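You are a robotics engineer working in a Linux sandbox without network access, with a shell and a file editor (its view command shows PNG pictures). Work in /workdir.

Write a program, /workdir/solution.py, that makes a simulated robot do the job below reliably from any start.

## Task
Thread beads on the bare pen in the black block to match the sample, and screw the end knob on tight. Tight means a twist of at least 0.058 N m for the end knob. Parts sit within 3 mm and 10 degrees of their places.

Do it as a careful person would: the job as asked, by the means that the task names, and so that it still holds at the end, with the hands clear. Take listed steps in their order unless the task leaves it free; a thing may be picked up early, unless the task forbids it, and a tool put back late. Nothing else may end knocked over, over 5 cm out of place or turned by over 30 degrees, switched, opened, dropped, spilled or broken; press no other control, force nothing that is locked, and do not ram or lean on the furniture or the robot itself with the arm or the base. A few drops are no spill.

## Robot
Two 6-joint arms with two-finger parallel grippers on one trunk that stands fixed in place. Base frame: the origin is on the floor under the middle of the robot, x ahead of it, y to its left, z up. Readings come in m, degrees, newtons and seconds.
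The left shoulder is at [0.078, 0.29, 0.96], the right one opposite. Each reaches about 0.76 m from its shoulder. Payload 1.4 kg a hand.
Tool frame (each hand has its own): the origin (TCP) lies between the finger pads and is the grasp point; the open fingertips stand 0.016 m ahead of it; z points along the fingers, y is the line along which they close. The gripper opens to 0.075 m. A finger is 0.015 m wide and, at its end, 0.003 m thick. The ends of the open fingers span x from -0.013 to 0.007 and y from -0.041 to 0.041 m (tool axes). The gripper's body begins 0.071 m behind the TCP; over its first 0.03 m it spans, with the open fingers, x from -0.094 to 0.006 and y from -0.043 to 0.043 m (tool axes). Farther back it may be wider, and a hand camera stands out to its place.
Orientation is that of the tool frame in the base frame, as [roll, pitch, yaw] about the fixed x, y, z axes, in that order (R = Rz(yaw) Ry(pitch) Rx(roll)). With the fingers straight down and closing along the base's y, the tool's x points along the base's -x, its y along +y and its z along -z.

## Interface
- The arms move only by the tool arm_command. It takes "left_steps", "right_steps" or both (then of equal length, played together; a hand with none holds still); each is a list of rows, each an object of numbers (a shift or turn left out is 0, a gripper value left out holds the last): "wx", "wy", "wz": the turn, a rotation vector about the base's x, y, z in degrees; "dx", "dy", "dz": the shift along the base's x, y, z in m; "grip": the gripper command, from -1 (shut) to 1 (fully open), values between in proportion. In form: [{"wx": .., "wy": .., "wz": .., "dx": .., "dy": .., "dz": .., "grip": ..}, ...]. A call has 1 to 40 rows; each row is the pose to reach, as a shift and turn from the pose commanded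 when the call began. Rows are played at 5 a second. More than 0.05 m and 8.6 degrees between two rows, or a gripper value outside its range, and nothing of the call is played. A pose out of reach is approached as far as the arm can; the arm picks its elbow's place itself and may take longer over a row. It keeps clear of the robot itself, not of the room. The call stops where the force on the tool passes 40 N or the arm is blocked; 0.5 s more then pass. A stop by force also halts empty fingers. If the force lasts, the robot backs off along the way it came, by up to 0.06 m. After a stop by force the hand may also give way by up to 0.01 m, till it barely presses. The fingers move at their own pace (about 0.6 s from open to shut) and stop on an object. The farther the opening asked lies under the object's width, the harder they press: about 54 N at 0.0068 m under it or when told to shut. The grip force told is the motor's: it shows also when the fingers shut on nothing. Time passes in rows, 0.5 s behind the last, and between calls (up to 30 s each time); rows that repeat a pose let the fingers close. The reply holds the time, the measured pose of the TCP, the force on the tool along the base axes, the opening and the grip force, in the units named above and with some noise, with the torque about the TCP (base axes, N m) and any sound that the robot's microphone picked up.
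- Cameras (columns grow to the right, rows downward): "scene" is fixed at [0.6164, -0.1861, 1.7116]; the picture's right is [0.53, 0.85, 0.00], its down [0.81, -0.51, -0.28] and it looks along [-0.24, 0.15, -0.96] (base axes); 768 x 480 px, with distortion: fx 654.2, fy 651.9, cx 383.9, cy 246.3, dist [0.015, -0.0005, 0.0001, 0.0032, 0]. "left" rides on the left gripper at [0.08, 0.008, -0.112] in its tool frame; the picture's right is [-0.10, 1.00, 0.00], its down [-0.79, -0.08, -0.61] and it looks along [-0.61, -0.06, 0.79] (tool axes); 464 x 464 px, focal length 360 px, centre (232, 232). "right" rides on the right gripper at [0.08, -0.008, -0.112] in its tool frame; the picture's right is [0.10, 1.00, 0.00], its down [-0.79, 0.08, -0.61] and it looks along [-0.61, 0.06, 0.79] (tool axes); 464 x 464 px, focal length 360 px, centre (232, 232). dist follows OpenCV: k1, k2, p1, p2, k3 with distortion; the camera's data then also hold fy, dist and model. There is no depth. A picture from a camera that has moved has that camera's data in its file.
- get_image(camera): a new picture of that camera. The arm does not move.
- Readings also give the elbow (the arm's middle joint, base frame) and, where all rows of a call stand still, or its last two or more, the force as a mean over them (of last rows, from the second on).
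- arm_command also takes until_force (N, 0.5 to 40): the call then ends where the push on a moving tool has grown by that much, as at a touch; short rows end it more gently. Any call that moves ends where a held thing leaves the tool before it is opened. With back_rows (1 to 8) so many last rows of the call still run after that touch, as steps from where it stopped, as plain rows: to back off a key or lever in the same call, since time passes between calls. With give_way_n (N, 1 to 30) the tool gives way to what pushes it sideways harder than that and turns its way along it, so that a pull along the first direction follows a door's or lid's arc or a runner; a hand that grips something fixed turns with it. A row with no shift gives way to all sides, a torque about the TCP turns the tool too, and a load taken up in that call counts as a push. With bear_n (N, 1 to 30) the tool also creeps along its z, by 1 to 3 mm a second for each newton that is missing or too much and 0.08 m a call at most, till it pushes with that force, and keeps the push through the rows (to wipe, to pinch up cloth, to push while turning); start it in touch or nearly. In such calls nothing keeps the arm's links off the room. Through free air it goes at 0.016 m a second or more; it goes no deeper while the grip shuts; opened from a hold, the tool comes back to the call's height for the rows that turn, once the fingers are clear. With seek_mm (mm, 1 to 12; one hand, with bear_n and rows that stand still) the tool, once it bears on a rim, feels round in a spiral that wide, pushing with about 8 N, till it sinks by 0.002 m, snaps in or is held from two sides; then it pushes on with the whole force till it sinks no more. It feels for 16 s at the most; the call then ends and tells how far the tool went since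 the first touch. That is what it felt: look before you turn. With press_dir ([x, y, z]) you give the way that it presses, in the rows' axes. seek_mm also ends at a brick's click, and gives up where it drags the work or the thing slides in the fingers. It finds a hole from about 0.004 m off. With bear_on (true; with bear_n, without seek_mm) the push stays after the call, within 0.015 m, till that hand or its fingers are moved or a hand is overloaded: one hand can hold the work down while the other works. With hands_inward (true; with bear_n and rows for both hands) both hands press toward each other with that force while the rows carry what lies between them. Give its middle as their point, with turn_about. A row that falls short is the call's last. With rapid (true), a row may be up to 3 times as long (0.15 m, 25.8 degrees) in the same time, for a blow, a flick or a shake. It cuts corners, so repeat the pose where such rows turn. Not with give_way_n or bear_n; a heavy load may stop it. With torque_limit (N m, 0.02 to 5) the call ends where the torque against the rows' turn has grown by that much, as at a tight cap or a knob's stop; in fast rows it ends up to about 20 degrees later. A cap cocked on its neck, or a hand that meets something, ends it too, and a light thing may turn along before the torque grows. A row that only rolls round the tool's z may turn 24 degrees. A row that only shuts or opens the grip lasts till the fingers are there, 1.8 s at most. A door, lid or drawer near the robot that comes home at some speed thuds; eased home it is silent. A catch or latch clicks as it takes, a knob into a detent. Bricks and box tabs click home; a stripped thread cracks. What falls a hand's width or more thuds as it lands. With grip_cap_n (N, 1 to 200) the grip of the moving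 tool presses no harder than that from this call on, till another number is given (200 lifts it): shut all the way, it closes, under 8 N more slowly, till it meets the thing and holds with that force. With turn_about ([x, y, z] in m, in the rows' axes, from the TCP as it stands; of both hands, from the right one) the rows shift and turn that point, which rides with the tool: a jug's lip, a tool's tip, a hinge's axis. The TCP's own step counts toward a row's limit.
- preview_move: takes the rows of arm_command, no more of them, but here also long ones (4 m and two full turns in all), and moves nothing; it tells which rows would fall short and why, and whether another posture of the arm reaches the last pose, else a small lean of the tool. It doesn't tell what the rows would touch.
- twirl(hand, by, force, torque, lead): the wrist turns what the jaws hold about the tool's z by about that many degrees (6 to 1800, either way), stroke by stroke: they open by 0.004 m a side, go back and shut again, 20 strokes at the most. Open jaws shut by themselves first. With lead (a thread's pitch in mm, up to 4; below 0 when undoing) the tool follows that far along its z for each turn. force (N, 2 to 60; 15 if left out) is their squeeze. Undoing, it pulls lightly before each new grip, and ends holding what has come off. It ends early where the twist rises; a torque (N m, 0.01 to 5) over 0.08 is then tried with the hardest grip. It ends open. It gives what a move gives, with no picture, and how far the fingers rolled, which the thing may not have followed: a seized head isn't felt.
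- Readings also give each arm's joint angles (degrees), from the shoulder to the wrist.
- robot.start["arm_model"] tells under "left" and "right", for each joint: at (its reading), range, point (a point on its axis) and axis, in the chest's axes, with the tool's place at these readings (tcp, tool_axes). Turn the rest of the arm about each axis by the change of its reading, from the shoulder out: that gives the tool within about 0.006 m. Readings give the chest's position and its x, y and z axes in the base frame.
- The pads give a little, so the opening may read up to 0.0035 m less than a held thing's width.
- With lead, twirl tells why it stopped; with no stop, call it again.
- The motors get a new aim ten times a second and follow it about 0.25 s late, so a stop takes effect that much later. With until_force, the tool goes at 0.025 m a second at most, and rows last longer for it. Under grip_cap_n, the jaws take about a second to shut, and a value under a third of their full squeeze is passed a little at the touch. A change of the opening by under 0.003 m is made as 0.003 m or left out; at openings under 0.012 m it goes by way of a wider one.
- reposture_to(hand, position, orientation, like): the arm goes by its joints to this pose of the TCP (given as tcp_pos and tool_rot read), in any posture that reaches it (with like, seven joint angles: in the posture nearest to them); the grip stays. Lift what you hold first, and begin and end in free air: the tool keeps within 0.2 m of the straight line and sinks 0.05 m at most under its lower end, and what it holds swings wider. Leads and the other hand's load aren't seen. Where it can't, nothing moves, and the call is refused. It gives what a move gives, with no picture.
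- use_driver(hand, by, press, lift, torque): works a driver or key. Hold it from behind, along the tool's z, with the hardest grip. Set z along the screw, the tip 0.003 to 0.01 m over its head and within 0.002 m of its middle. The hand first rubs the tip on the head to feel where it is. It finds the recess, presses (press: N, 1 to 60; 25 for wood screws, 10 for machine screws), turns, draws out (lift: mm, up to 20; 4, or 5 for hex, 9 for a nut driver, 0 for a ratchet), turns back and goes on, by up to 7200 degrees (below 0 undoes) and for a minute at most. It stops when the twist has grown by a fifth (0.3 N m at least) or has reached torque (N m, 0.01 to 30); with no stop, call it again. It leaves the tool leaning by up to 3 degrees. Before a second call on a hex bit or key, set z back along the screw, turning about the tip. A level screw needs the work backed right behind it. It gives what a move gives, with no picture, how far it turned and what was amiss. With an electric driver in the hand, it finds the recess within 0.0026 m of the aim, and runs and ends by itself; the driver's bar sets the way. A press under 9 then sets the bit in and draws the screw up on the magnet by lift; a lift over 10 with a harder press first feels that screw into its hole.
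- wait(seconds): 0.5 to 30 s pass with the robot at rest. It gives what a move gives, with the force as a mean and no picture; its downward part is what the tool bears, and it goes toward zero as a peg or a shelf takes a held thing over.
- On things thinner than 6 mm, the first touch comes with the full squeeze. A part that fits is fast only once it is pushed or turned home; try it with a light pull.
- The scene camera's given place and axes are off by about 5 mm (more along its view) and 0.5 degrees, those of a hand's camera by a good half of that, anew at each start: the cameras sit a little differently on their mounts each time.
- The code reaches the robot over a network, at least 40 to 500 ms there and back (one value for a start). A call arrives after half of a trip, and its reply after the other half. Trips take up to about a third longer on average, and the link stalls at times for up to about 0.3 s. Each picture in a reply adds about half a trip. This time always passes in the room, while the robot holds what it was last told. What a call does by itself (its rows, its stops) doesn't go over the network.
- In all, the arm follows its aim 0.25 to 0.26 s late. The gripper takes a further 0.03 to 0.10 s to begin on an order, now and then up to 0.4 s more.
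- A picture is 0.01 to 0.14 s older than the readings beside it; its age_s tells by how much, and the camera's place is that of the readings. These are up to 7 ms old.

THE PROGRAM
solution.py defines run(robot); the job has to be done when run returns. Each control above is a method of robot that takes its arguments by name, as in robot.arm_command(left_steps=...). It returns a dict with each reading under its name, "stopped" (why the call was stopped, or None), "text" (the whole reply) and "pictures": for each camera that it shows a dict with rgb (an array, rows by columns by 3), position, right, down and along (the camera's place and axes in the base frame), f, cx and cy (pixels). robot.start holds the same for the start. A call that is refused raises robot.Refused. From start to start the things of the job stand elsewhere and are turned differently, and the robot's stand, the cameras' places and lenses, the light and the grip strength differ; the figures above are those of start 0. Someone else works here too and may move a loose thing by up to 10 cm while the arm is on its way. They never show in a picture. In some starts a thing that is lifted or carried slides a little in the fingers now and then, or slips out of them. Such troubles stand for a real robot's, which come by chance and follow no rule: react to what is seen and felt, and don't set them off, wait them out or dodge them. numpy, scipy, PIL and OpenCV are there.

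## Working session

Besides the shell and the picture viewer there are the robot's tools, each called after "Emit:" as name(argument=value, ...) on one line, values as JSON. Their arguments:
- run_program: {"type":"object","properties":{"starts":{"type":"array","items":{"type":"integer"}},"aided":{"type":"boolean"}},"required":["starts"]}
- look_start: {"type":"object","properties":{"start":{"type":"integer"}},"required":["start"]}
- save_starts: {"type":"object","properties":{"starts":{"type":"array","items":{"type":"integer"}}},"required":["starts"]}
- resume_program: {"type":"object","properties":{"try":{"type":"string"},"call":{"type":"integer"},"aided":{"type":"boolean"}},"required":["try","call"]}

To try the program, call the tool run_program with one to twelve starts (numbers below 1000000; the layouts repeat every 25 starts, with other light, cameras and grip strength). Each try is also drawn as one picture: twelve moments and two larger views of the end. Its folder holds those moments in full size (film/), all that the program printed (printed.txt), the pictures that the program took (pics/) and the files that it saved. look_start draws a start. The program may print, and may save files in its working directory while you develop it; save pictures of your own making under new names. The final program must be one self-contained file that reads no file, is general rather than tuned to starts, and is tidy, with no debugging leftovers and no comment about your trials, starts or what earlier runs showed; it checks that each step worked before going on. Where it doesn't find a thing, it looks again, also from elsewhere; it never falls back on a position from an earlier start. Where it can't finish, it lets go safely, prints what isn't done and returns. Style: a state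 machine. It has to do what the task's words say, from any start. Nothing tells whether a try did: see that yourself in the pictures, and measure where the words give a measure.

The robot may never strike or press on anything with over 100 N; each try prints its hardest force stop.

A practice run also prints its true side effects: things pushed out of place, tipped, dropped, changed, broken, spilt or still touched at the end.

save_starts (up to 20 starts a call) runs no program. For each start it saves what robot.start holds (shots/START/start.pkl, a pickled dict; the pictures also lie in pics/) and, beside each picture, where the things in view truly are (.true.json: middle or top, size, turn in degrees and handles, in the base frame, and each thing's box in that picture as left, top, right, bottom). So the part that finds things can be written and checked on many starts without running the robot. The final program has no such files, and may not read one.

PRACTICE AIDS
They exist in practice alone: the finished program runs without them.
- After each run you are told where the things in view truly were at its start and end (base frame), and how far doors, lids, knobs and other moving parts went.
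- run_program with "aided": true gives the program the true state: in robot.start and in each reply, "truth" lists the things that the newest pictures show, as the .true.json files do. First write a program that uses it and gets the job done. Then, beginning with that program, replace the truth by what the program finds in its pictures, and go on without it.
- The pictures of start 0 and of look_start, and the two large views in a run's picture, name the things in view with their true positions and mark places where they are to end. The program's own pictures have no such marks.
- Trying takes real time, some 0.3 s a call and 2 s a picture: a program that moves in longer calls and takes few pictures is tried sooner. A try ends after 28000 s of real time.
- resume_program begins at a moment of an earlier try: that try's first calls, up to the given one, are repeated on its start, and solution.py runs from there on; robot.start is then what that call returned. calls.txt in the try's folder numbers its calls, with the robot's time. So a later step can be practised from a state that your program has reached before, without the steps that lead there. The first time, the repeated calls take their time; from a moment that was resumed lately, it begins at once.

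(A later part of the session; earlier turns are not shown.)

```bash
cd /workdir; ls; ls src dev runs | head -120; wc -l src/*; cat build.sh; cat src/a_head.py src/b_arm.py
```

```text
__pycache__
build.sh
dev
pics
runs
shots
solution.py
src
start0
dev:
__pycache__
a.png
an1.npy
an1.py
an10.py
an11.py
an2.py
an3.py
an4.py
an5.py
an6.py
an7.py
an8.py
an9.py
b.png
cal.pkl
cal21.pkl
calx.pkl
common.py
foot.py
kin.py
lay.py
lib.py
mod.py
off.py
prog.py
sc0.png
sc1.png
sc2.png
sc3.png
t.py
v1.py
v2.py
v3.py
v4.py
v5.py
v6.py
v7.py
v8.py
x_survey.py

runs:
003_start0
004_start0
006_start0
007_start10
007_start13
007_start6
008_start13
009_start13
010_start13
011_start13
012_start13
013_start13
014_start13
015_start13
016_start13
017_start13
018_start13
019_start13
020_start3
020_start8
021_start100
021_start101
021_start103
021_start108
021_start110
021_start112
021_start117
021_start119
021_start120
021_start123
022_start106

src:
a_head.py
b_arm.py
c_rig.py
d_view.py
e_calibrate.py
f_ground.py
g_job.py
   95 src/a_head.py
  175 src/b_arm.py
  137 src/c_rig.py
  275 src/d_view.py
   74 src/e_calibrate.py
   57 src/f_ground.py
  382 src/g_job.py
 1195 total
#!/bin/sh
# build.sh [final | extra files...]
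cd /workdir
cat src/*.py > dev/prog.py
if [ "$1" = final ]; then cp dev/prog.py solution.py; else cat dev/prog.py "$@" dev/foot.py > solution.py; fi
python -m py_compile solution.py && wc -l dev/prog.py
"""Thread beads on the bare pen to match the sample, and screw the end knob on tight.

Both hand cameras first survey the table, which also calibrates the arms. Each part is then
picked under its hand's camera and lined up over the rod while the other hand watches from the
side. The knob is screwed on by swinging the hand about the rod until the block turns along.

Lengths are in metres and angles in radians. A "read" pose is what the motors report; every
other pose is a true one, in a frame whose table top lies at TABLE.
"""
from collections import Counter, namedtuple
from itertools import product

import cv2
import numpy as np
from scipy.spatial.transform import Rotation

MM, DEG = 1e-3, np.pi / 180
UP = np.array([0.0, 0.0, 1.0])
TABLE = 0.74
CRUISE = TABLE + 0.21                      # fingertip height that clears the pen and the sample
BOARD = 10 * MM                            # a pin board's thickness
BLOCK = np.array([70, 70, 48]) * MM
COLLAR, TIP = TABLE + 80 * MM, TABLE + 158 * MM    # where the pen's rod begins and ends
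ROD = 1.5 * MM                             # its radius
OPEN, AJAR = 75 * MM, 34 * MM              # gripper openings
CORNER = np.array([5, 0, 16]) * MM         # between the fingertips' lowest corners, tool frame


class Trouble(Exception):
    """A step did not work out."""


# ---------------------------------------------------------------- geometry

class Pose(namedtuple("Pose", "p R")):
    """A position and its axes (columns)."""

    def at(self, local):
        return self.p + np.asarray(local) @ self.R.T

    def local(self, point):
        return (np.asarray(point) - self.p) @ self.R

    def moved(self, shift):
        return Pose(self.p + shift, self.R)

    def times(self, other):
        return Pose(self.at(other.p), self.R @ other.R)

    def inverse(self):
        return Pose(-self.p @ self.R, self.R.T)


def norm(v):
    return np.linalg.norm(v, axis=-1)


def unit(v):
    return v / np.linalg.norm(v, axis=-1, keepdims=True)


def flat(v):
    return v * np.array([1.0, 1.0, 0.0])


def wrap(angle, period=2 * np.pi):
    return (angle + period / 2) % period - period / 2


def skew(v):
    return np.array([[0, -v[2], v[1]], [v[2], 0, -v[0]], [-v[1], v[0], 0]])


def turn(vector):
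    return cv2.Rodrigues(np.asarray(vector, float))[0]


def turn_between(start, end):
    return Rotation.from_matrix(end @ start.T).as_rotvec()


def heading(azimuth):
    return np.array([np.cos(azimuth), np.sin(azimuth), 0.0])


def azimuth_of(v):
    return np.arctan2(v[1], v[0])


def hand_pose(point, azimuth, tilt, roll=0.0, offset=CORNER):
    """The pose that puts `offset` (tool frame) at `point`, fingers leaning toward `azimuth`."""
    axes = turn(UP * azimuth) @ turn([0, np.pi - tilt, 0]) @ turn(UP * roll)
    return Pose(point - axes @ offset, axes)


# ---------------------------------------------------------------- arms

# Balls (x, y, z, radius in the tool frame) that cover the hand; a finger's y counts from its pad.
FINGER_BALLS = np.array([[3, 1.5, 14, 2], [-5, 1.5, 14, 2], [1, 3, 4, 3.5], [-9, 3, 4, 3.5],
                         [0, 5, -8, 5], [-15, 5, -8, 5], [-2, 8, -24, 8], [-23, 8, -24, 8],
                         [-7, 14, -50, 14], [-38, 14, -50, 14]]) * MM
BODY_BALLS = np.array([[-18, 28, -85, 28], [-18, -28, -85, 28], [-72, 28, -85, 28],
                       [-72, -28, -85, 28], [-44, 0, -130, 35], [-44, 0, -175, 35],
                       [20, 0, -135, 10], [50, 0, -127, 10], [84, 0, -117, 17]]) * MM
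FINGERS = 2 * len(FINGER_BALLS)
HAND = FINGERS + len(BODY_BALLS)
GAZE = np.array([-0.375, 0, 0.927])        # the middle of a hand camera's free view, tool frame


class Arm:
    """One arm: its kinematics, its calibration and its latest readings."""

    JOINTS = [0, 1, 3, 4, 5, 6]
    SQUARE = np.array([0, 0, 90, 90, 90, 0]) * DEG       # upper arm up, forearm level, hand down
    DRAG = np.array([0.3, 0.63, 0.6, 0.42, 0.35, 0.42]) * DEG       # a joint trails its aim by this
    PLAY = -np.array([0.17, 0.03, 0.01, 0.02, 0.07, 0.04]) * DEG    # and a link its motor by this
    # Calibration: joint offsets, sag per N m, base shift, base tilt, camera turn.
    EXPECTED = np.r_[np.zeros(6), np.array([0, 0.06, 0, 0.4, 1, 1]) * DEG, np.zeros(8)]
    SPREAD = np.r_[np.array([1, 1, 1, 3, 3, 3, 0.001, 0.06, 0.04, 0.15, 0.4, 0.5]) * DEG,
                   np.array([15, 8, 8]) * MM, np.array([0.5, 1, 0.3, 0.3, 0.3]) * DEG]

    def __init__(self, name, start):
        model, chest = start["arm_model"][name], np.array(start["chest position"])
        self.name = name
        self.inward = -1 if name == "left" else 1
        self.rest = np.radians(model["at"])[self.JOINTS]
        self.limits = np.radians(model["range"])[self.JOINTS]
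        self.pivots = np.array(model["point"])[self.JOINTS] + chest
        self.axes = unit(np.array(model["axis"])[self.JOINTS])
        self.tool = Pose(model["tcp"] + chest, turn(turn_between(np.eye(3), np.transpose(model["tool_axes"]))))
        pivots, _, tool = self.chain(self.SQUARE)
        wrist = np.r_[pivots[5, :2], pivots[4, 2]]
        self.base = pivots[0]
        self.links = np.diff(np.vstack([pivots[:4], wrist])[:, [2, 0]], axis=0) @ [1, 1j]
        self.wrist = tool.local(wrist)
        self.errors = self.EXPECTED.copy()
        self.q, self.sense = self.rest, np.zeros(6)
        self.update(start)
        self.aim = self.q
        self.given_mount = self.read.inverse().times(given_camera(start["pictures"][name]))
        self.tips = self.given_mount.local(CORNER)         # the fingertips, in the camera's frame
        self.table_colour = None

    def update(self, reply):
        axes = Rotation.from_euler("xyz", reply[self.name + "_tool_rot"], degrees=True).as_matrix()
        self.read = Pose(np.array(reply[self.name + "_tcp_pos"]), axes)
        self.width = reply[self.name + "_gripper_width"]
        q = self.joints(self.read)
        if q is None or q[2] < 20 * DEG:
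            q = np.radians(reply[self.name + "_joint angles"])[self.JOINTS]
        self.sense = np.clip(self.sense + (q - self.q) / (0.3 * DEG), -1, 1)
        self.q = q

    def chain(self, q):
        """The joints' pivots and axes and the tool's pose at joint angles q."""
        frame, pivots, axes = Pose(np.zeros(3), np.eye(3)), [], []
        for pivot, axis, angle in zip(self.pivots, self.axes, q - self.rest):
            pivots.append(frame.at(pivot))
            axes.append(frame.R @ axis)
            step = turn(axis * angle)
            frame = frame.times(Pose(pivot - step @ pivot, step))
        return np.array(pivots), np.array(axes), frame.times(self.tool)

    def joints(self, pose):
        """The joint angles of a read pose, or None if the arm cannot stretch to it."""
        wrist = pose.at(self.wrist) - self.base
        yaw = azimuth_of(wrist)
        axes = turn(-UP * yaw) @ pose.R * [-1, 1, -1]
        pitch, swing, roll = Rotation.from_matrix(axes).as_euler("YXZ")
        shoulder, upper, fore, drop = self.links        # in the arm's plane: up + i * outward
        reach = wrist[2] + 1j * norm(wrist[:2]) - shoulder - drop * np.exp(1j * pitch)
        bend = (abs(reach) ** 2 - abs(upper) ** 2 - abs(fore) ** 2) / (2 * abs(upper) * abs(fore))
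        if abs(bend) > 1:
            return None
        elbow = np.arccos(bend) - np.angle(fore / upper)
        lift = np.angle(reach / (upper + fore * np.exp(1j * elbow)))
        side = self.inward
        return self.SQUARE + wrap(np.array([side * yaw, lift, elbow, pitch - lift - elbow, -side * swing, -side * roll]))

    def gravity(self, q):
        """The weight's torque on each joint."""
        pivots, axes, tool = self.chain(q)
        centres = np.array([(pivots[1] + pivots[2]) / 2, (pivots[2] + pivots[3]) / 2,
                            pivots[4], pivots[5], tool.at([-0.04, 0, -0.1])])
        weights = np.triu(np.tile([13.7, 9.8, 4.4, 3.9, 6.9], (6, 1)), -1)
        return np.einsum("jk,jki,ji->j", weights, np.cross(UP, centres - pivots[:, None]), axes)

    def deflection(self, load):
        return self.errors[:6] + self.errors[6:12] * load

    def footing(self):
        tilt = turn(np.r_[self.errors[15:17], 0])
        return Pose(self.base - tilt @ self.base + self.errors[12:15], tilt)

    def mount(self):
        """The camera's true pose in the tool frame."""
        axes = turn(self.errors[17:20]) @ self.given_mount.R
        return Pose(CORNER - axes @ self.tips, axes)

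    def true_pose(self, q, sense=0, read=None):
        """Where the tool truly is at joint readings q; a read pose adds its finer digits."""
        pose = self.footing().times(self.chain(q + self.deflection(self.gravity(q)) + self.PLAY * sense)[2])
        return pose if read is None else pose.times(self.chain(q)[2].inverse().times(read))

    @property
    def pose(self):
        return self.true_pose(self.q, self.sense, self.read)

    def twists(self, view):
        """How each calibration error shifts (rows 0-2) and turns (rows 3-5) a view's camera."""
        pivots, axes, _ = self.chain(view.q)
        eye = view.camera.p
        joints = np.c_[np.cross(axes, eye - pivots), axes].T
        tilt = np.r_[-skew(eye - self.base), np.eye(3)][:, :2]
        mount = np.r_[-skew(eye - view.tool.at(CORNER)), np.eye(3)] @ view.tool.R
        return np.c_[joints, joints * self.gravity(view.q), np.eye(6, 3), tilt, mount]

    def solve(self, pose, spare=4 * DEG):
        """The joint readings that give a true pose, or None if it is not well within reach."""
        q = self.joints(self.footing().inverse().times(pose))
        if q is None:
            return None
        q = q - self.deflection(self.gravity(q))
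        inside = np.all((q > self.limits[:, 0] + spare) & (q < self.limits[:, 1] - spare))
        return q if inside and q[2] > 20 * DEG + spare else None

    def change(self, shift):
        """The change of the joints that shifts the tool a little."""
        pivots, axes, tool = self.chain(self.q)
        jacobian = np.c_[np.cross(axes, tool.p - pivots), axes].T
        return np.linalg.solve(jacobian.T @ jacobian + 1e-4 * np.eye(6), jacobian.T @ np.r_[shift, 0, 0, 0])

    def fall(self, offset):
        """How a point of the tool moves per radian of the shoulder."""
        return (self.true_pose(self.q + 0.01 * np.eye(6)[1]).at(offset) - self.true_pose(self.q).at(offset)) / 0.01

    def crossing(self, offset, height):
        """Where a point of the tool passes a height if only the shoulder turns."""
        point, fall = self.pose.at(offset), self.fall(offset)
        return point + fall * (height - point[2]) / fall[2]

    def balls(self, q, width):
        """Balls (x, y, z, radius) that cover the arm, the fingers first."""
        pivots, axes, tool = self.chain(q + self.deflection(self.gravity(q)))
        finger = FINGER_BALLS + [0, width / 2, 0, 0]
        hand = np.vstack([finger, finger * [1, -1, 1, 1], BODY_BALLS])
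        centres = np.vstack([tool.at(hand[:, :3]), tool.at(self.wrist) - 0.07 * axes[4],
                             np.linspace(pivots[3], pivots[2], 7), np.linspace(pivots[2], pivots[1], 6)[1:]])
        return np.c_[self.footing().at(centres), np.r_[hand[:, 3], np.full(len(centres) - len(hand), 0.04)]]

    def bearing(self, point):
        return azimuth_of(point - self.base)

    def distance(self, point):
        return norm(flat(point - self.base))

    def home(self, bearing=-5 * DEG):
        """A high pose near the shoulder; bearings count toward the other arm."""
        azimuth = bearing * self.inward
        return hand_pose(flat(self.base) + 0.22 * heading(azimuth) + (CRUISE + 0.06) * UP, azimuth, 15 * DEG)

    def facing(self, target, azimuth, tilt, distance):
        """A pose whose camera sees a target from a distance, just past the fingertips."""
        return hand_pose(target, azimuth, tilt, offset=self.given_mount.p + distance * GAZE)


def given_camera(picture):
    return Pose(np.array(picture["position"]), np.c_[picture["right"], picture["down"], picture["along"]])
```

```bash
cd /workdir; cat src/c_rig.py src/g_job.py
```

```text
class Rig:
    """Moves the two arms and takes their pictures."""

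    LEVERS = np.array([0.76, 0.76, 0.55, 0.3, 0.2, 0.02])    # bounds on the TCP's way per radian

    def __init__(self, robot):
        self.robot = robot
        self.arms = [Arm(name, robot.start) for name in ("left", "right")]
        self.ground = Ground()
        self.towers = []                # balls that cover the pen and the sample

    def other(self, arm):
        return self.arms[arm is self.arms[0]]

    def look(self, arm):
        return View(arm, self.robot.get_image(camera=arm.name)["pictures"][arm.name])

    def steps(self, start, path):
        """A joint path, divided so finely that each step makes one row."""
        steps = []
        for end in path:
            way = abs(end - start)
            count = int(max(way @ self.LEVERS / 0.048, way.sum() / (8.4 * DEG))) + 1
            steps += list(np.linspace(start, end, count + 1)[1:])
            start = end
        return steps

    def play(self, arm, path, opening=None):
        """Lead the arm's aim along a joint path; returns why it stopped early, if it did."""
        steps = self.steps(arm.aim, path)
        while steps:
            batch, steps = steps[:40], steps[40:]
            start, rows = arm.chain(arm.aim)[2], []
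            for q in batch:
                tool = arm.chain(q)[2]
                values = np.r_[tool.p - start.p, turn_between(start.R, tool.R) / DEG]
                rows.append(dict(zip(("dx", "dy", "dz", "wx", "wy", "wz"), values.tolist())))
                if opening is not None:
                    rows[-1]["grip"] = float(np.clip(2 * opening / OPEN - 1, -1, 1))
            reply = self.robot.arm_command(**{arm.name + "_steps": rows})
            for each in self.arms:
                each.update(reply)
            if reply["stopped"]:
                arm.aim = arm.q
                return reply["stopped"]
            arm.aim = batch[-1]
        return None

    def move(self, arm, path, opening=None):
        stopped = self.play(arm, path, opening)
        if stopped:
            raise Trouble(f"the {arm.name} arm stopped: {stopped}")

    def grip(self, arm, opening):
        self.move(arm, [arm.aim] * 3, opening)

    def follow(self, arm, path, opening=None):
        """Take the joints themselves along a path, aiming ahead of it by their drag."""
        steps = np.array([arm.q] + self.steps(arm.q, path))
        lead, aims = np.clip(arm.aim - arm.q, -arm.DRAG, arm.DRAG), []
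        for step, change in zip(steps[1:], np.diff(steps, axis=0)):
            lead = np.clip(lead + 4 * change, -arm.DRAG, arm.DRAG)
            aims.append(step + lead)
        self.move(arm, aims, opening)

    def line(self, arm, start, end):
        """Joint angles along the straight way between two true poses."""
        swing = turn_between(start.R, end.R)
        count = int(max(norm(end.p - start.p) / 0.02, norm(swing) / (6 * DEG))) + 1
        path = [arm.solve(Pose(start.p + part * (end.p - start.p), turn(part * swing) @ start.R), 0)
                for part in np.arange(1, count + 1) / count]
        if any(q is None for q in path):
            raise Trouble(f"a move is out of the {arm.name} arm's reach")
        return path

    def gap(self, arm, q, width, other_q=None):
        """The room between this arm at q and the other one."""
        other = self.other(arm)
        return gap_between(arm.balls(q, width), other.balls(other.q if other_q is None else other_q, other.width))

    def travel(self, arm, goal, opening=None):
        """Go up, across and down to a true pose, clear of the other arm."""
        def raised(pose):
            return pose.moved(UP * max(0, CRUISE - pose.at(CORNER)[2]))

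        rise = self.line(arm, arm.pose, raised(arm.pose))
        fall = self.line(arm, raised(goal), raised(goal)) + self.line(arm, raised(goal), goal)
        for via in ([], [arm.solve(arm.home())]):
            across = self.steps(rise[-1], via + fall[:1])
            if all(self.gap(arm, q, arm.width) > 0.012 and self.ground.room(arm.balls(q, arm.width), self.towers) > 0
                   for q in across[::2]):
                return self.follow(arm, rise + across + fall[1:], opening)
        raise Trouble(f"the {arm.name} arm has no free way")

    def settle(self, arm, offset, point, tolerance):
        """Nudge a point of the tool to a place; returns how far off it stays."""
        for _ in range(7):
            miss = point - arm.pose.at(offset)
            if norm(miss) < tolerance:
                break
            change = arm.change(miss)
            way = np.sign(change) * (abs(change) > 0.04 * DEG)
            lead = arm.aim - arm.q
            lead = np.where(way == 0, lead, way * np.maximum(lead * way, 0.6 * arm.DRAG))
            self.move(arm, [arm.q + lead + 0.8 * change])
        return norm(point - arm.pose.at(offset))

    def land(self, arm, offset, point, gap, tolerance):
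        """Stop a point of the tool `gap` above a place, so that `sink` takes it there.

        Friction makes small steps uneven, so each try comes in anew from the same side.
        """
        run_up = np.array([1.3, -2, -2, -1.5, 1.5, 0]) * DEG
        aim = arm.q + arm.change(point + gap * UP - arm.pose.at(offset)) - np.sign(run_up) * arm.DRAG
        for _ in range(9):
            self.move(arm, [aim + part * run_up for part in (1.3, 1.3, 1, 0.75, 0.5, 0.25, 0)])
            miss = point + gap * arm.fall(offset) / arm.fall(offset)[2] - arm.pose.at(offset)
            level_miss = point - arm.crossing(offset, point[2])
            if norm(level_miss) < tolerance and abs(miss[2]) < 2 * MM:
                break
            aim = aim + 0.85 * arm.change(miss)
        return norm(level_miss)

    def sink(self, arm, offset, depth):
        """Lower a point of the tool by turning the shoulder alone, which keeps it on its line."""
        angle = arm.DRAG[1] + depth / -arm.fall(offset)[2]
        self.move(arm, [arm.q + np.eye(6)[1] * part * angle for part in (0.3, 0.5, 0.7, 0.85, 1)])

    def park(self, arm):
        if norm(arm.pose.p - arm.home().p) > 0.03:
            self.travel(arm, arm.home())


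def gap_between(first, second):
    return np.min(norm(first[:, None, :3] - second[:, :3]) - first[:, None, 3] - second[:, 3])


# ---------------------------------------------------------------- the job

# Survey views: ahead of and beside the work's middle (m), the hand's swing and tilt (degrees).
SIGHTS = [(-0.06, -0.22, 0, 10), (0.08, -0.22, 30, 20), (0.18, -0.08, 15, 12), (-0.10, -0.05, -20, 5),
          (0.06, 0, 25, 30), (0.19, 0.03, -10, 12), (-0.02, 0, 0, 18), (0.08, 0.18, -35, 20),
          (-0.08, 0.16, 10, 10), (0.01, 0.08, -45, 25)]
Grasp = namedtuple("Grasp", "arm azimuth tilt")


def tower(place):
    return [np.r_[place[:2], height, 13 * MM] for height in np.arange(COLLAR - 25 * MM, TIP + 5 * MM, 10 * MM)]


def grip_point(kind, tilt):
    """Where a part's middle lies in the tool frame when the fingertips reach round its foot."""
    height = max(1.6 * MM, 0.32 * kind.half)
    return hand_pose(np.array([-1.2 * MM, 0, height - kind.half]), 0, tilt).local(np.zeros(3))


class Job:
    """The state machine: each state is a method that returns the next one."""

    TRIES = 5

    def __init__(self, robot):
        self.rig = Rig(robot)
        self.arms, self.ground = self.rig.arms, self.rig.ground
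        self.views, self.things = [], []
        self.middle = self.pen = self.tip = self.sample = None
        self.order, self.done = [], 0
        self.thing = self.grasp = self.held = None
        self.on_rod = self.tight = False
        self.failures = Counter()

    def run(self):
        state = self.survey
        while state:
            try:
                state = state()
            except (Trouble, self.rig.robot.Refused) as trouble:
                print(f"{state.__name__}: {trouble}")
                self.failures[state.__name__, self.done] += 1
                spent = self.failures[state.__name__, self.done] >= self.TRIES
                state = None if state == self.finish else self.finish if spent else self.recover

    @property
    def kind(self):
        return self.order[self.done]

    @property
    def seat(self):
        """The height of the top of what is threaded."""
        return COLLAR + sum(2 * kind.half for kind in self.order[:self.done])

    @property
    def foot(self):
        """The point about which the pen leans in its socket."""
        return flat(self.pen) + (TABLE + 6 * MM) * UP

    # ------------------------------------------------------------ looking around

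    def survey(self):
        """Look over the table from many poses, calibrate the arms and find everything."""
        self.views = []
        for arm in self.arms:
            for bearing in (50, 25, -5):
                self.rig.travel(arm, arm.home(bearing * DEG), OPEN)
                self.views.append(self.rig.look(arm))
        self.ground.carve(self.views, self.arms)
        self.ground.solid[:] = False
        self.ground.measure()
        beads = [found[0].place for kind in BEADS[1:]
                 if (found := gather(self.views, kind, 45, least=2))]
        if not beads:
            raise Trouble("no beads in view")
        self.middle = flat(np.mean(beads, axis=0)) + TABLE * UP
        self.views += self.look_around(self.middle, SIGHTS)
        for arm in self.arms:
            find_fingertips(arm, [view for view in self.views if view.arm is arm])
        for view in self.views:
            view.place()
        calibrate(self.arms, self.views)
        self.update_things(self.views)
        return self.read_sample

    def look_around(self, middle, sights):
        ahead, views = unit(flat(middle)), []
        for arm in self.arms:
            for far, beside, swing, tilt in sights:
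                target = middle + far * ahead + beside * arm.inward * np.cross(UP, ahead)
                pose = self.overview(arm, target, swing * DEG * arm.inward, tilt * DEG)
                if pose is not None:
                    self.rig.travel(arm, pose, OPEN)
                    views.append(self.rig.look(arm))
            self.rig.park(arm)
        return views

    def overview(self, arm, target, swing, tilt):
        """A high pose that looks at a target, as near to the given swing and tilt as there is room."""
        changes = sorted(product(range(-75, 76, 15), range(0, 41, 5)), key=lambda c: abs(c[0]) + 3 * c[1])
        for more_swing, more_tilt in np.radians(changes):
            angles = arm.bearing(target) + swing + more_swing, tilt + more_tilt
            near = arm.facing(target, *angles, 0)
            pose = arm.facing(target, *angles, (near.at(CORNER)[2] - CRUISE - 0.02) / (near.R @ GAZE)[2])
            q = arm.solve(pose)
            if (q is not None and arm.distance(pose.p) > 0.19 and self.rig.gap(arm, q, OPEN) > 0.05
                    and self.ground.room(arm.balls(q, OPEN), self.rig.towers) > 0.04):
                return pose
        return None

    def update_things(self, views):
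        """Take the pen, the sample, the loose parts and the obstacles from new views."""
        things = take_stock(views)
        for barrel in [thing for thing in things if thing.kind is BARREL][1::-1]:
            top = np.array([flat(barrel.place) + 22 * MM * heading(a) + (TABLE + BLOCK[2]) * UP for a in range(6)])
            colour = np.median([sample(s.view.colour, s.view.project(top)[None]) for s in barrel.sightings], axis=(0, 1, 2))
            if WOOD.likeness(colour) > 0.5:
                self.sample = barrel.place
            elif colour[2] < -0.6:
                self.pen, self.tip = barrel.place, flat(barrel.place) + TIP * UP
        if self.pen is None or self.sample is None:
            raise Trouble("the bare pen or the sample is not in view")
        fresh = [thing for thing in things if thing.kind in PARTS and norm(thing.place - self.pen) < 0.45]
        self.things = fresh + [old for old in self.things if seen_empty(views, old.place) == 0
                               and all(norm(old.place - new.place) > 0.02 for new in fresh)]
        self.rig.towers = tower(self.pen) + tower(self.sample)
        self.ground.carve(self.views, self.arms)
        for place in (self.pen, self.sample):
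            self.ground.clip(place, 0.1, 3)
        for thing in self.things:
            self.ground.clip(thing.place, thing.kind.radius + 9 * MM, int(thing.raised))
        self.ground.measure()

    def side_views(self, place, count):
        """Close views of a pen from different sides."""
        target, views = flat(place) + (COLLAR + 30 * MM) * UP, []
        for arm in sorted(self.arms, key=lambda each: each.distance(place)):
            self.rig.park(self.rig.other(arm))
            for distance, swing in product((0.22, 0.3, 0.38), np.radians([0, 30, -30, 60, -60])):
                azimuth = arm.bearing(place) + swing
                pose = arm.facing(target, azimuth, 45 * DEG, distance)
                q = arm.solve(pose)
                if (len(views) < count and q is not None and self.rig.gap(arm, q, OPEN) > 0.03
                        and self.ground.room(arm.balls(q, OPEN), self.rig.towers) > 0.015
                        and self.in_sight(pose.times(arm.mount()).p, target)
                        and all(abs(wrap(azimuth - azimuth_of(place - view.camera.p))) > 20 * DEG for view in views)):
                    self.rig.travel(arm, pose, OPEN)
                    views.append(self.rig.look(arm))
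            self.rig.park(arm)
        if not views:
            raise Trouble("no pose gives a side view")
        return views

    def in_sight(self, eye, target):
        """Whether neither pen stands in the line of sight to a target."""
        line = np.linspace(eye, target + 0.04 * unit(eye - target), 20)
        return gap_between(np.c_[line, np.full(len(line), 0.012)], np.array(self.rig.towers)) > 0

    def read_sample(self):
        stack = read_stack(self.side_views(self.sample, 2 + self.failures["read_sample", 0]), self.sample)
        if min(score for _, score in stack) < 0.3:
            raise Trouble("the sample's beads are not clear")
        self.order = [kind for kind, _ in stack] + [KNOB]
        print("sample:", ", ".join(kind.name for kind in self.order))
        return self.choose

    def search(self):
        """Look over the table again, each time from other poses, for the part that is due."""
        rng = np.random.default_rng(sum(self.failures.values()))
        wider = 1 + 0.3 * self.failures["search", self.done]
        for sights in (SIGHTS[::2], SIGHTS[1::2]):
            sights = np.array(sights) * [wider, wider, 1, 1] + rng.uniform(-1, 1, (len(sights), 4)) * [0.03, 0.03, 15, 3]
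            views = self.look_around(flat(self.pen) * 0.9 + TABLE * UP, sights)
            self.views = self.views[-30:] + views
            self.update_things(views)
            if any(thing.kind is self.kind for thing in self.things):
                return self.choose
        raise Trouble(f"no {self.kind.name} in view")

    # ------------------------------------------------------------ picking

    def choose(self):
        """Choose the next part, the arm and the hand's direction."""
        plans = [(*plan, thing) for thing in self.things if thing.kind is self.kind
                 for plan in self.grasps(thing)]
        if not plans:
            if not any(thing.kind is self.kind for thing in self.things):
                return self.search
            raise Trouble(f"no way to reach the {self.kind.name}")
        for _, grasp, thing in sorted(plans, key=lambda plan: plan[0]):
            if self.threading(grasp):
                self.thing, self.grasp = thing, grasp
                return self.pick
        raise Trouble(f"no arm can bring the {self.kind.name} to the pen")

    def grasps(self, thing):
        """The ways to take a part, each with its cost."""
        others = self.rig.towers + [np.r_[other.place, other.kind.radius] for other in self.things if other is not thing]
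        for arm, tilt, swing in product(self.arms, range(20, 56, 5), range(-110, 111, 10)):
            azimuth = arm.bearing(thing.place) + swing * DEG
            pose = hand_pose(thing.place, azimuth, tilt * DEG, offset=grip_point(thing.kind, tilt * DEG))
            q = arm.solve(pose)
            if q is None or arm.solve(pose.moved((CRUISE - TABLE) * UP), 0) is None:
                continue
            room = self.ground.room(arm.balls(q, AJAR), others, int(thing.raised))
            if room > 0:
                stretch = max(0, arm.distance(self.pen) - 0.55) + max(0, arm.distance(thing.place) - 0.55)
                cost = abs(tilt - 36) / 8 + abs(swing) / 40 + 20 * stretch + 0.5 * max(0, 10 - room / MM)
                yield cost, Grasp(arm, azimuth, tilt * DEG)

    def pick(self):
        """Close in on the part under the hand's camera, take it and lift it."""
        arm, azimuth, tilt = self.grasp
        thing, offset = self.thing, grip_point(self.kind, self.grasp.tilt)
        self.rig.park(self.rig.other(arm))
        self.rig.travel(arm, hand_pose(thing.place + 55 * MM * UP, azimuth, tilt, offset=offset), AJAR)
        level, sightings = thing.place[2], []
        for height, reach in ((14 * MM, 15 * MM), (0, 6 * MM), (0, 4 * MM)):
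            sighting = self.sight(self.rig.look(arm), thing, reach)
            if sighting is None:
                self.things.remove(thing)
                raise Trouble(f"the {self.kind.name} is no longer where it was")
            sightings.append(sighting)
            place = meet(sightings, level, 1.2 * MM)
            ray, eye = sighting.view.ray(sighting.pixel), sighting.view.camera.p
            thing.place = eye + ray * (ray @ (place - eye))
            if len(sightings) < 3:
                self.rig.follow(arm, self.rig.line(arm, arm.pose, hand_pose(
                    thing.place + (height + 2 * MM) * UP, azimuth, tilt, offset=offset)))
            if height == 0 and self.rig.settle(arm, offset, thing.place, 1 * MM) > 2.5 * MM:
                raise Trouble("the fingers do not get to the part")
        self.rig.grip(arm, 0)
        self.things.remove(thing)
        self.held = arm.pose.local(thing.place) * [1, 0, 1]
        self.check_hold()
        self.rig.follow(arm, self.rig.line(arm, arm.pose, arm.pose.moved(30 * MM * UP)))
        return self.align

    def sight(self, view, thing, reach):
        """A part's sighting in a close view, if it still stands within reach of its place."""
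        pixels = reach * view.focus / norm(thing.place - view.camera.p)
        fit = trace(view, thing.kind, thing.place, pixels)
        fit = trace(view, thing.kind, view.at_height(fit.pixel, thing.place[2]), 3)
        if fit.share < 0.4 or match([view], thing.kind, view.at_height(fit.pixel, thing.place[2])) < 0.2:
            return None
        return Sighting(view, thing.kind, fit.pixel, fit.share, None, None)

    def check_hold(self):
        squeeze = 2 * self.kind.radius - self.grasp.arm.width
        if not -1 * MM < squeeze < 4 * MM:
            raise Trouble(f"the fingers do not hold the {self.kind.name}")

    # ------------------------------------------------------------ threading

    def over_pen(self, grasp, azimuth, height):
        """The joints that hold a part on the pen's axis at a height, if there is room for the arm."""
        offset = grip_point(self.kind, grasp.tilt)
        q = grasp.arm.solve(hand_pose(flat(self.pen) + height * UP, azimuth, grasp.tilt, offset=offset))
        if q is None or self.ground.room(grasp.arm.balls(q, AJAR), tower(self.sample)) < 12 * MM:
            return None
        return q

    def threading(self, grasp):
        """The hand's azimuth over the pen and a pose from which the other hand can watch."""
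        arm = grasp.arm
        for swing in sorted(range(-40, 71, 10), key=lambda angle: abs(angle - 18)):
            azimuth = arm.bearing(self.pen) + swing * DEG * arm.inward
            path = [self.over_pen(grasp, azimuth, height) for height in (CRUISE + 0.01, TIP + 0.01, self.seat)]
            if all(q is not None for q in path):
                watch = self.watch_pose(arm, path, TIP - 30 * MM, azimuth - np.radians([110, 100, 120]) * arm.inward)
                if watch is not None:
                    return azimuth, watch
        return None

    def watch_pose(self, worker, path, height, azimuths):
        """A pose from which the other hand sees the pen and stays clear of the worker's path."""
        arm, target = self.rig.other(worker), flat(self.pen) + height * UP
        busy = np.vstack([worker.balls(q, AJAR) for q in path])
        for distance, tilt, azimuth in product((0.25, 0.29, 0.33, 0.38, 0.44), np.radians([40, 33]), azimuths):
            pose = arm.facing(target, azimuth, tilt, distance)
            q = arm.solve(pose)
            if (q is not None and gap_between(arm.balls(q, OPEN), busy) > 0.03
                    and self.ground.room(arm.balls(q, OPEN), self.rig.towers) > 0.015
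                    and self.in_sight(pose.times(arm.mount()).p, target)):
                return pose
        return None

    def measure(self, reach):
        """How far the held part lies beside the rod's tip, as both cameras see it."""
        arm = self.grasp.arm
        part, sides, offsets = arm.pose.at(self.held), [], []
        for view in (self.rig.look(arm), self.rig.look(self.rig.other(arm))):
            fit = trace(view, self.kind, part, 5 * MM * view.focus / norm(part - view.camera.p))
            rod, clear = find_rod(view, self.foot, self.tip, self.seat + 3 * MM, reach)
            side = view.across(self.tip)
            sides.append(side[:2])
            offsets.append([side @ (view.on_plane(fit.pixel, part) - part), rod])
            note("  ", view.id, "part", 1e3 * (view.on_plane(fit.pixel, part) - part), "%.2f" % fit.share, "rod %.1f %.3f" % (rod * 1e3, clear))
            if fit.share < 0.2 or clear < 0.01:
                raise Trouble(f"the {view.arm.name} camera does not show the {self.kind.name} over the rod")
        part_shift, tip_shift = np.c_[np.linalg.solve(sides, offsets).T, np.zeros(2)]
        return self.tip + tip_shift - part_shift

    def align(self):
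        """Carry the part over the rod and set it on the tip."""
        arm = self.grasp.arm
        azimuth, watch = self.threading(self.grasp)
        entry = self.kind.half * UP
        self.rig.travel(arm, hand_pose(self.tip + entry + 25 * MM * UP, azimuth, self.grasp.tilt, offset=self.held))
        self.rig.travel(self.rig.other(arm), watch, OPEN)
        target, tolerance = self.tip, 3 * MM
        for _ in range(6):
            self.check_hold()
            self.rig.land(arm, self.held, target + entry, 7 * MM, tolerance)
            target, tolerance = self.measure(9 * MM), 0.35 * MM
            miss = norm(target + entry - arm.crossing(self.held, TIP + self.kind.half))
            note("  miss %.2f" % (miss * 1e3), (target - self.tip) * 1e3)
            if miss < 0.55 * MM:
                break
        else:
            raise Trouble("the part does not line up with the rod")
        goal = TIP + self.kind.half - (4 if self.kind is KNOB else 6) * MM
        for _ in range(4):
            left = arm.pose.at(self.held)[2] - goal
            if left < 1.5 * MM:
                break
            self.rig.sink(arm, self.held, min(left, 8 * MM))
            note("  sink", (arm.pose.at(self.held) - target - entry) * 1e3)
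        miss = norm(flat(self.measure(9 * MM) - arm.pose.at(self.held)))
        note("  after %.2f" % (miss * 1e3))
        if arm.pose.at(self.held)[2] - goal > 2.5 * MM or miss > 2 * MM:
            raise Trouble(f"the {self.kind.name} did not go onto the rod")
        self.on_rod = True
        return self.screw if self.kind is KNOB else self.lower

    def lower(self):
        """Take the bead down the rod, let go and see that it sits there."""
        arm = self.grasp.arm
        start, rest = arm.pose, flat(self.pen) + (self.seat + self.kind.half) * UP
        place = start.at(self.held)
        end = place + (self.foot - place) * (place[2] - rest[2] - 3 * MM) / (place[2] - self.foot[2])
        if end[2] < place[2]:
            self.rig.follow(arm, self.rig.line(arm, start, start.moved(end - place)))
        note("  lowered", (arm.pose.at(self.held) - end) * 1e3)
        self.let_go(arm)
        return self.confirm

    def let_go(self, arm):
        self.rig.grip(arm, AJAR)
        self.held, self.on_rod = None, False
        self.rig.follow(arm, self.rig.line(arm, arm.pose, arm.pose.moved(max(0, CRUISE - arm.pose.p[2]) * UP)))

    def confirm(self):
        view = self.rig.look(self.rig.other(self.grasp.arm))
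        rest = flat(self.pen) + (self.seat + self.kind.half) * UP
        fit = trace(view, self.kind, rest, 7 * MM * view.focus / norm(rest - view.camera.p))
        place = view.on_plane(fit.pixel, rest)
        note("  seated", (place - rest) * 1e3, fit.share, match([view], self.kind, place))
        if match([view], self.kind, place) < 0.3:
            raise Trouble(f"the {self.kind.name} bead is not on the pen")
        print(f"{self.kind.name} bead threaded")
        self.done += 1
        return self.choose

    # ------------------------------------------------------------ screwing

    def screw(self):
        return self.finish

    # ------------------------------------------------------------ ending

    def recover(self):
        return self.finish

    def finish(self):
        for arm in self.arms:
            self.rig.park(arm)
        return None


def run(robot):
    Job(robot).run()
```

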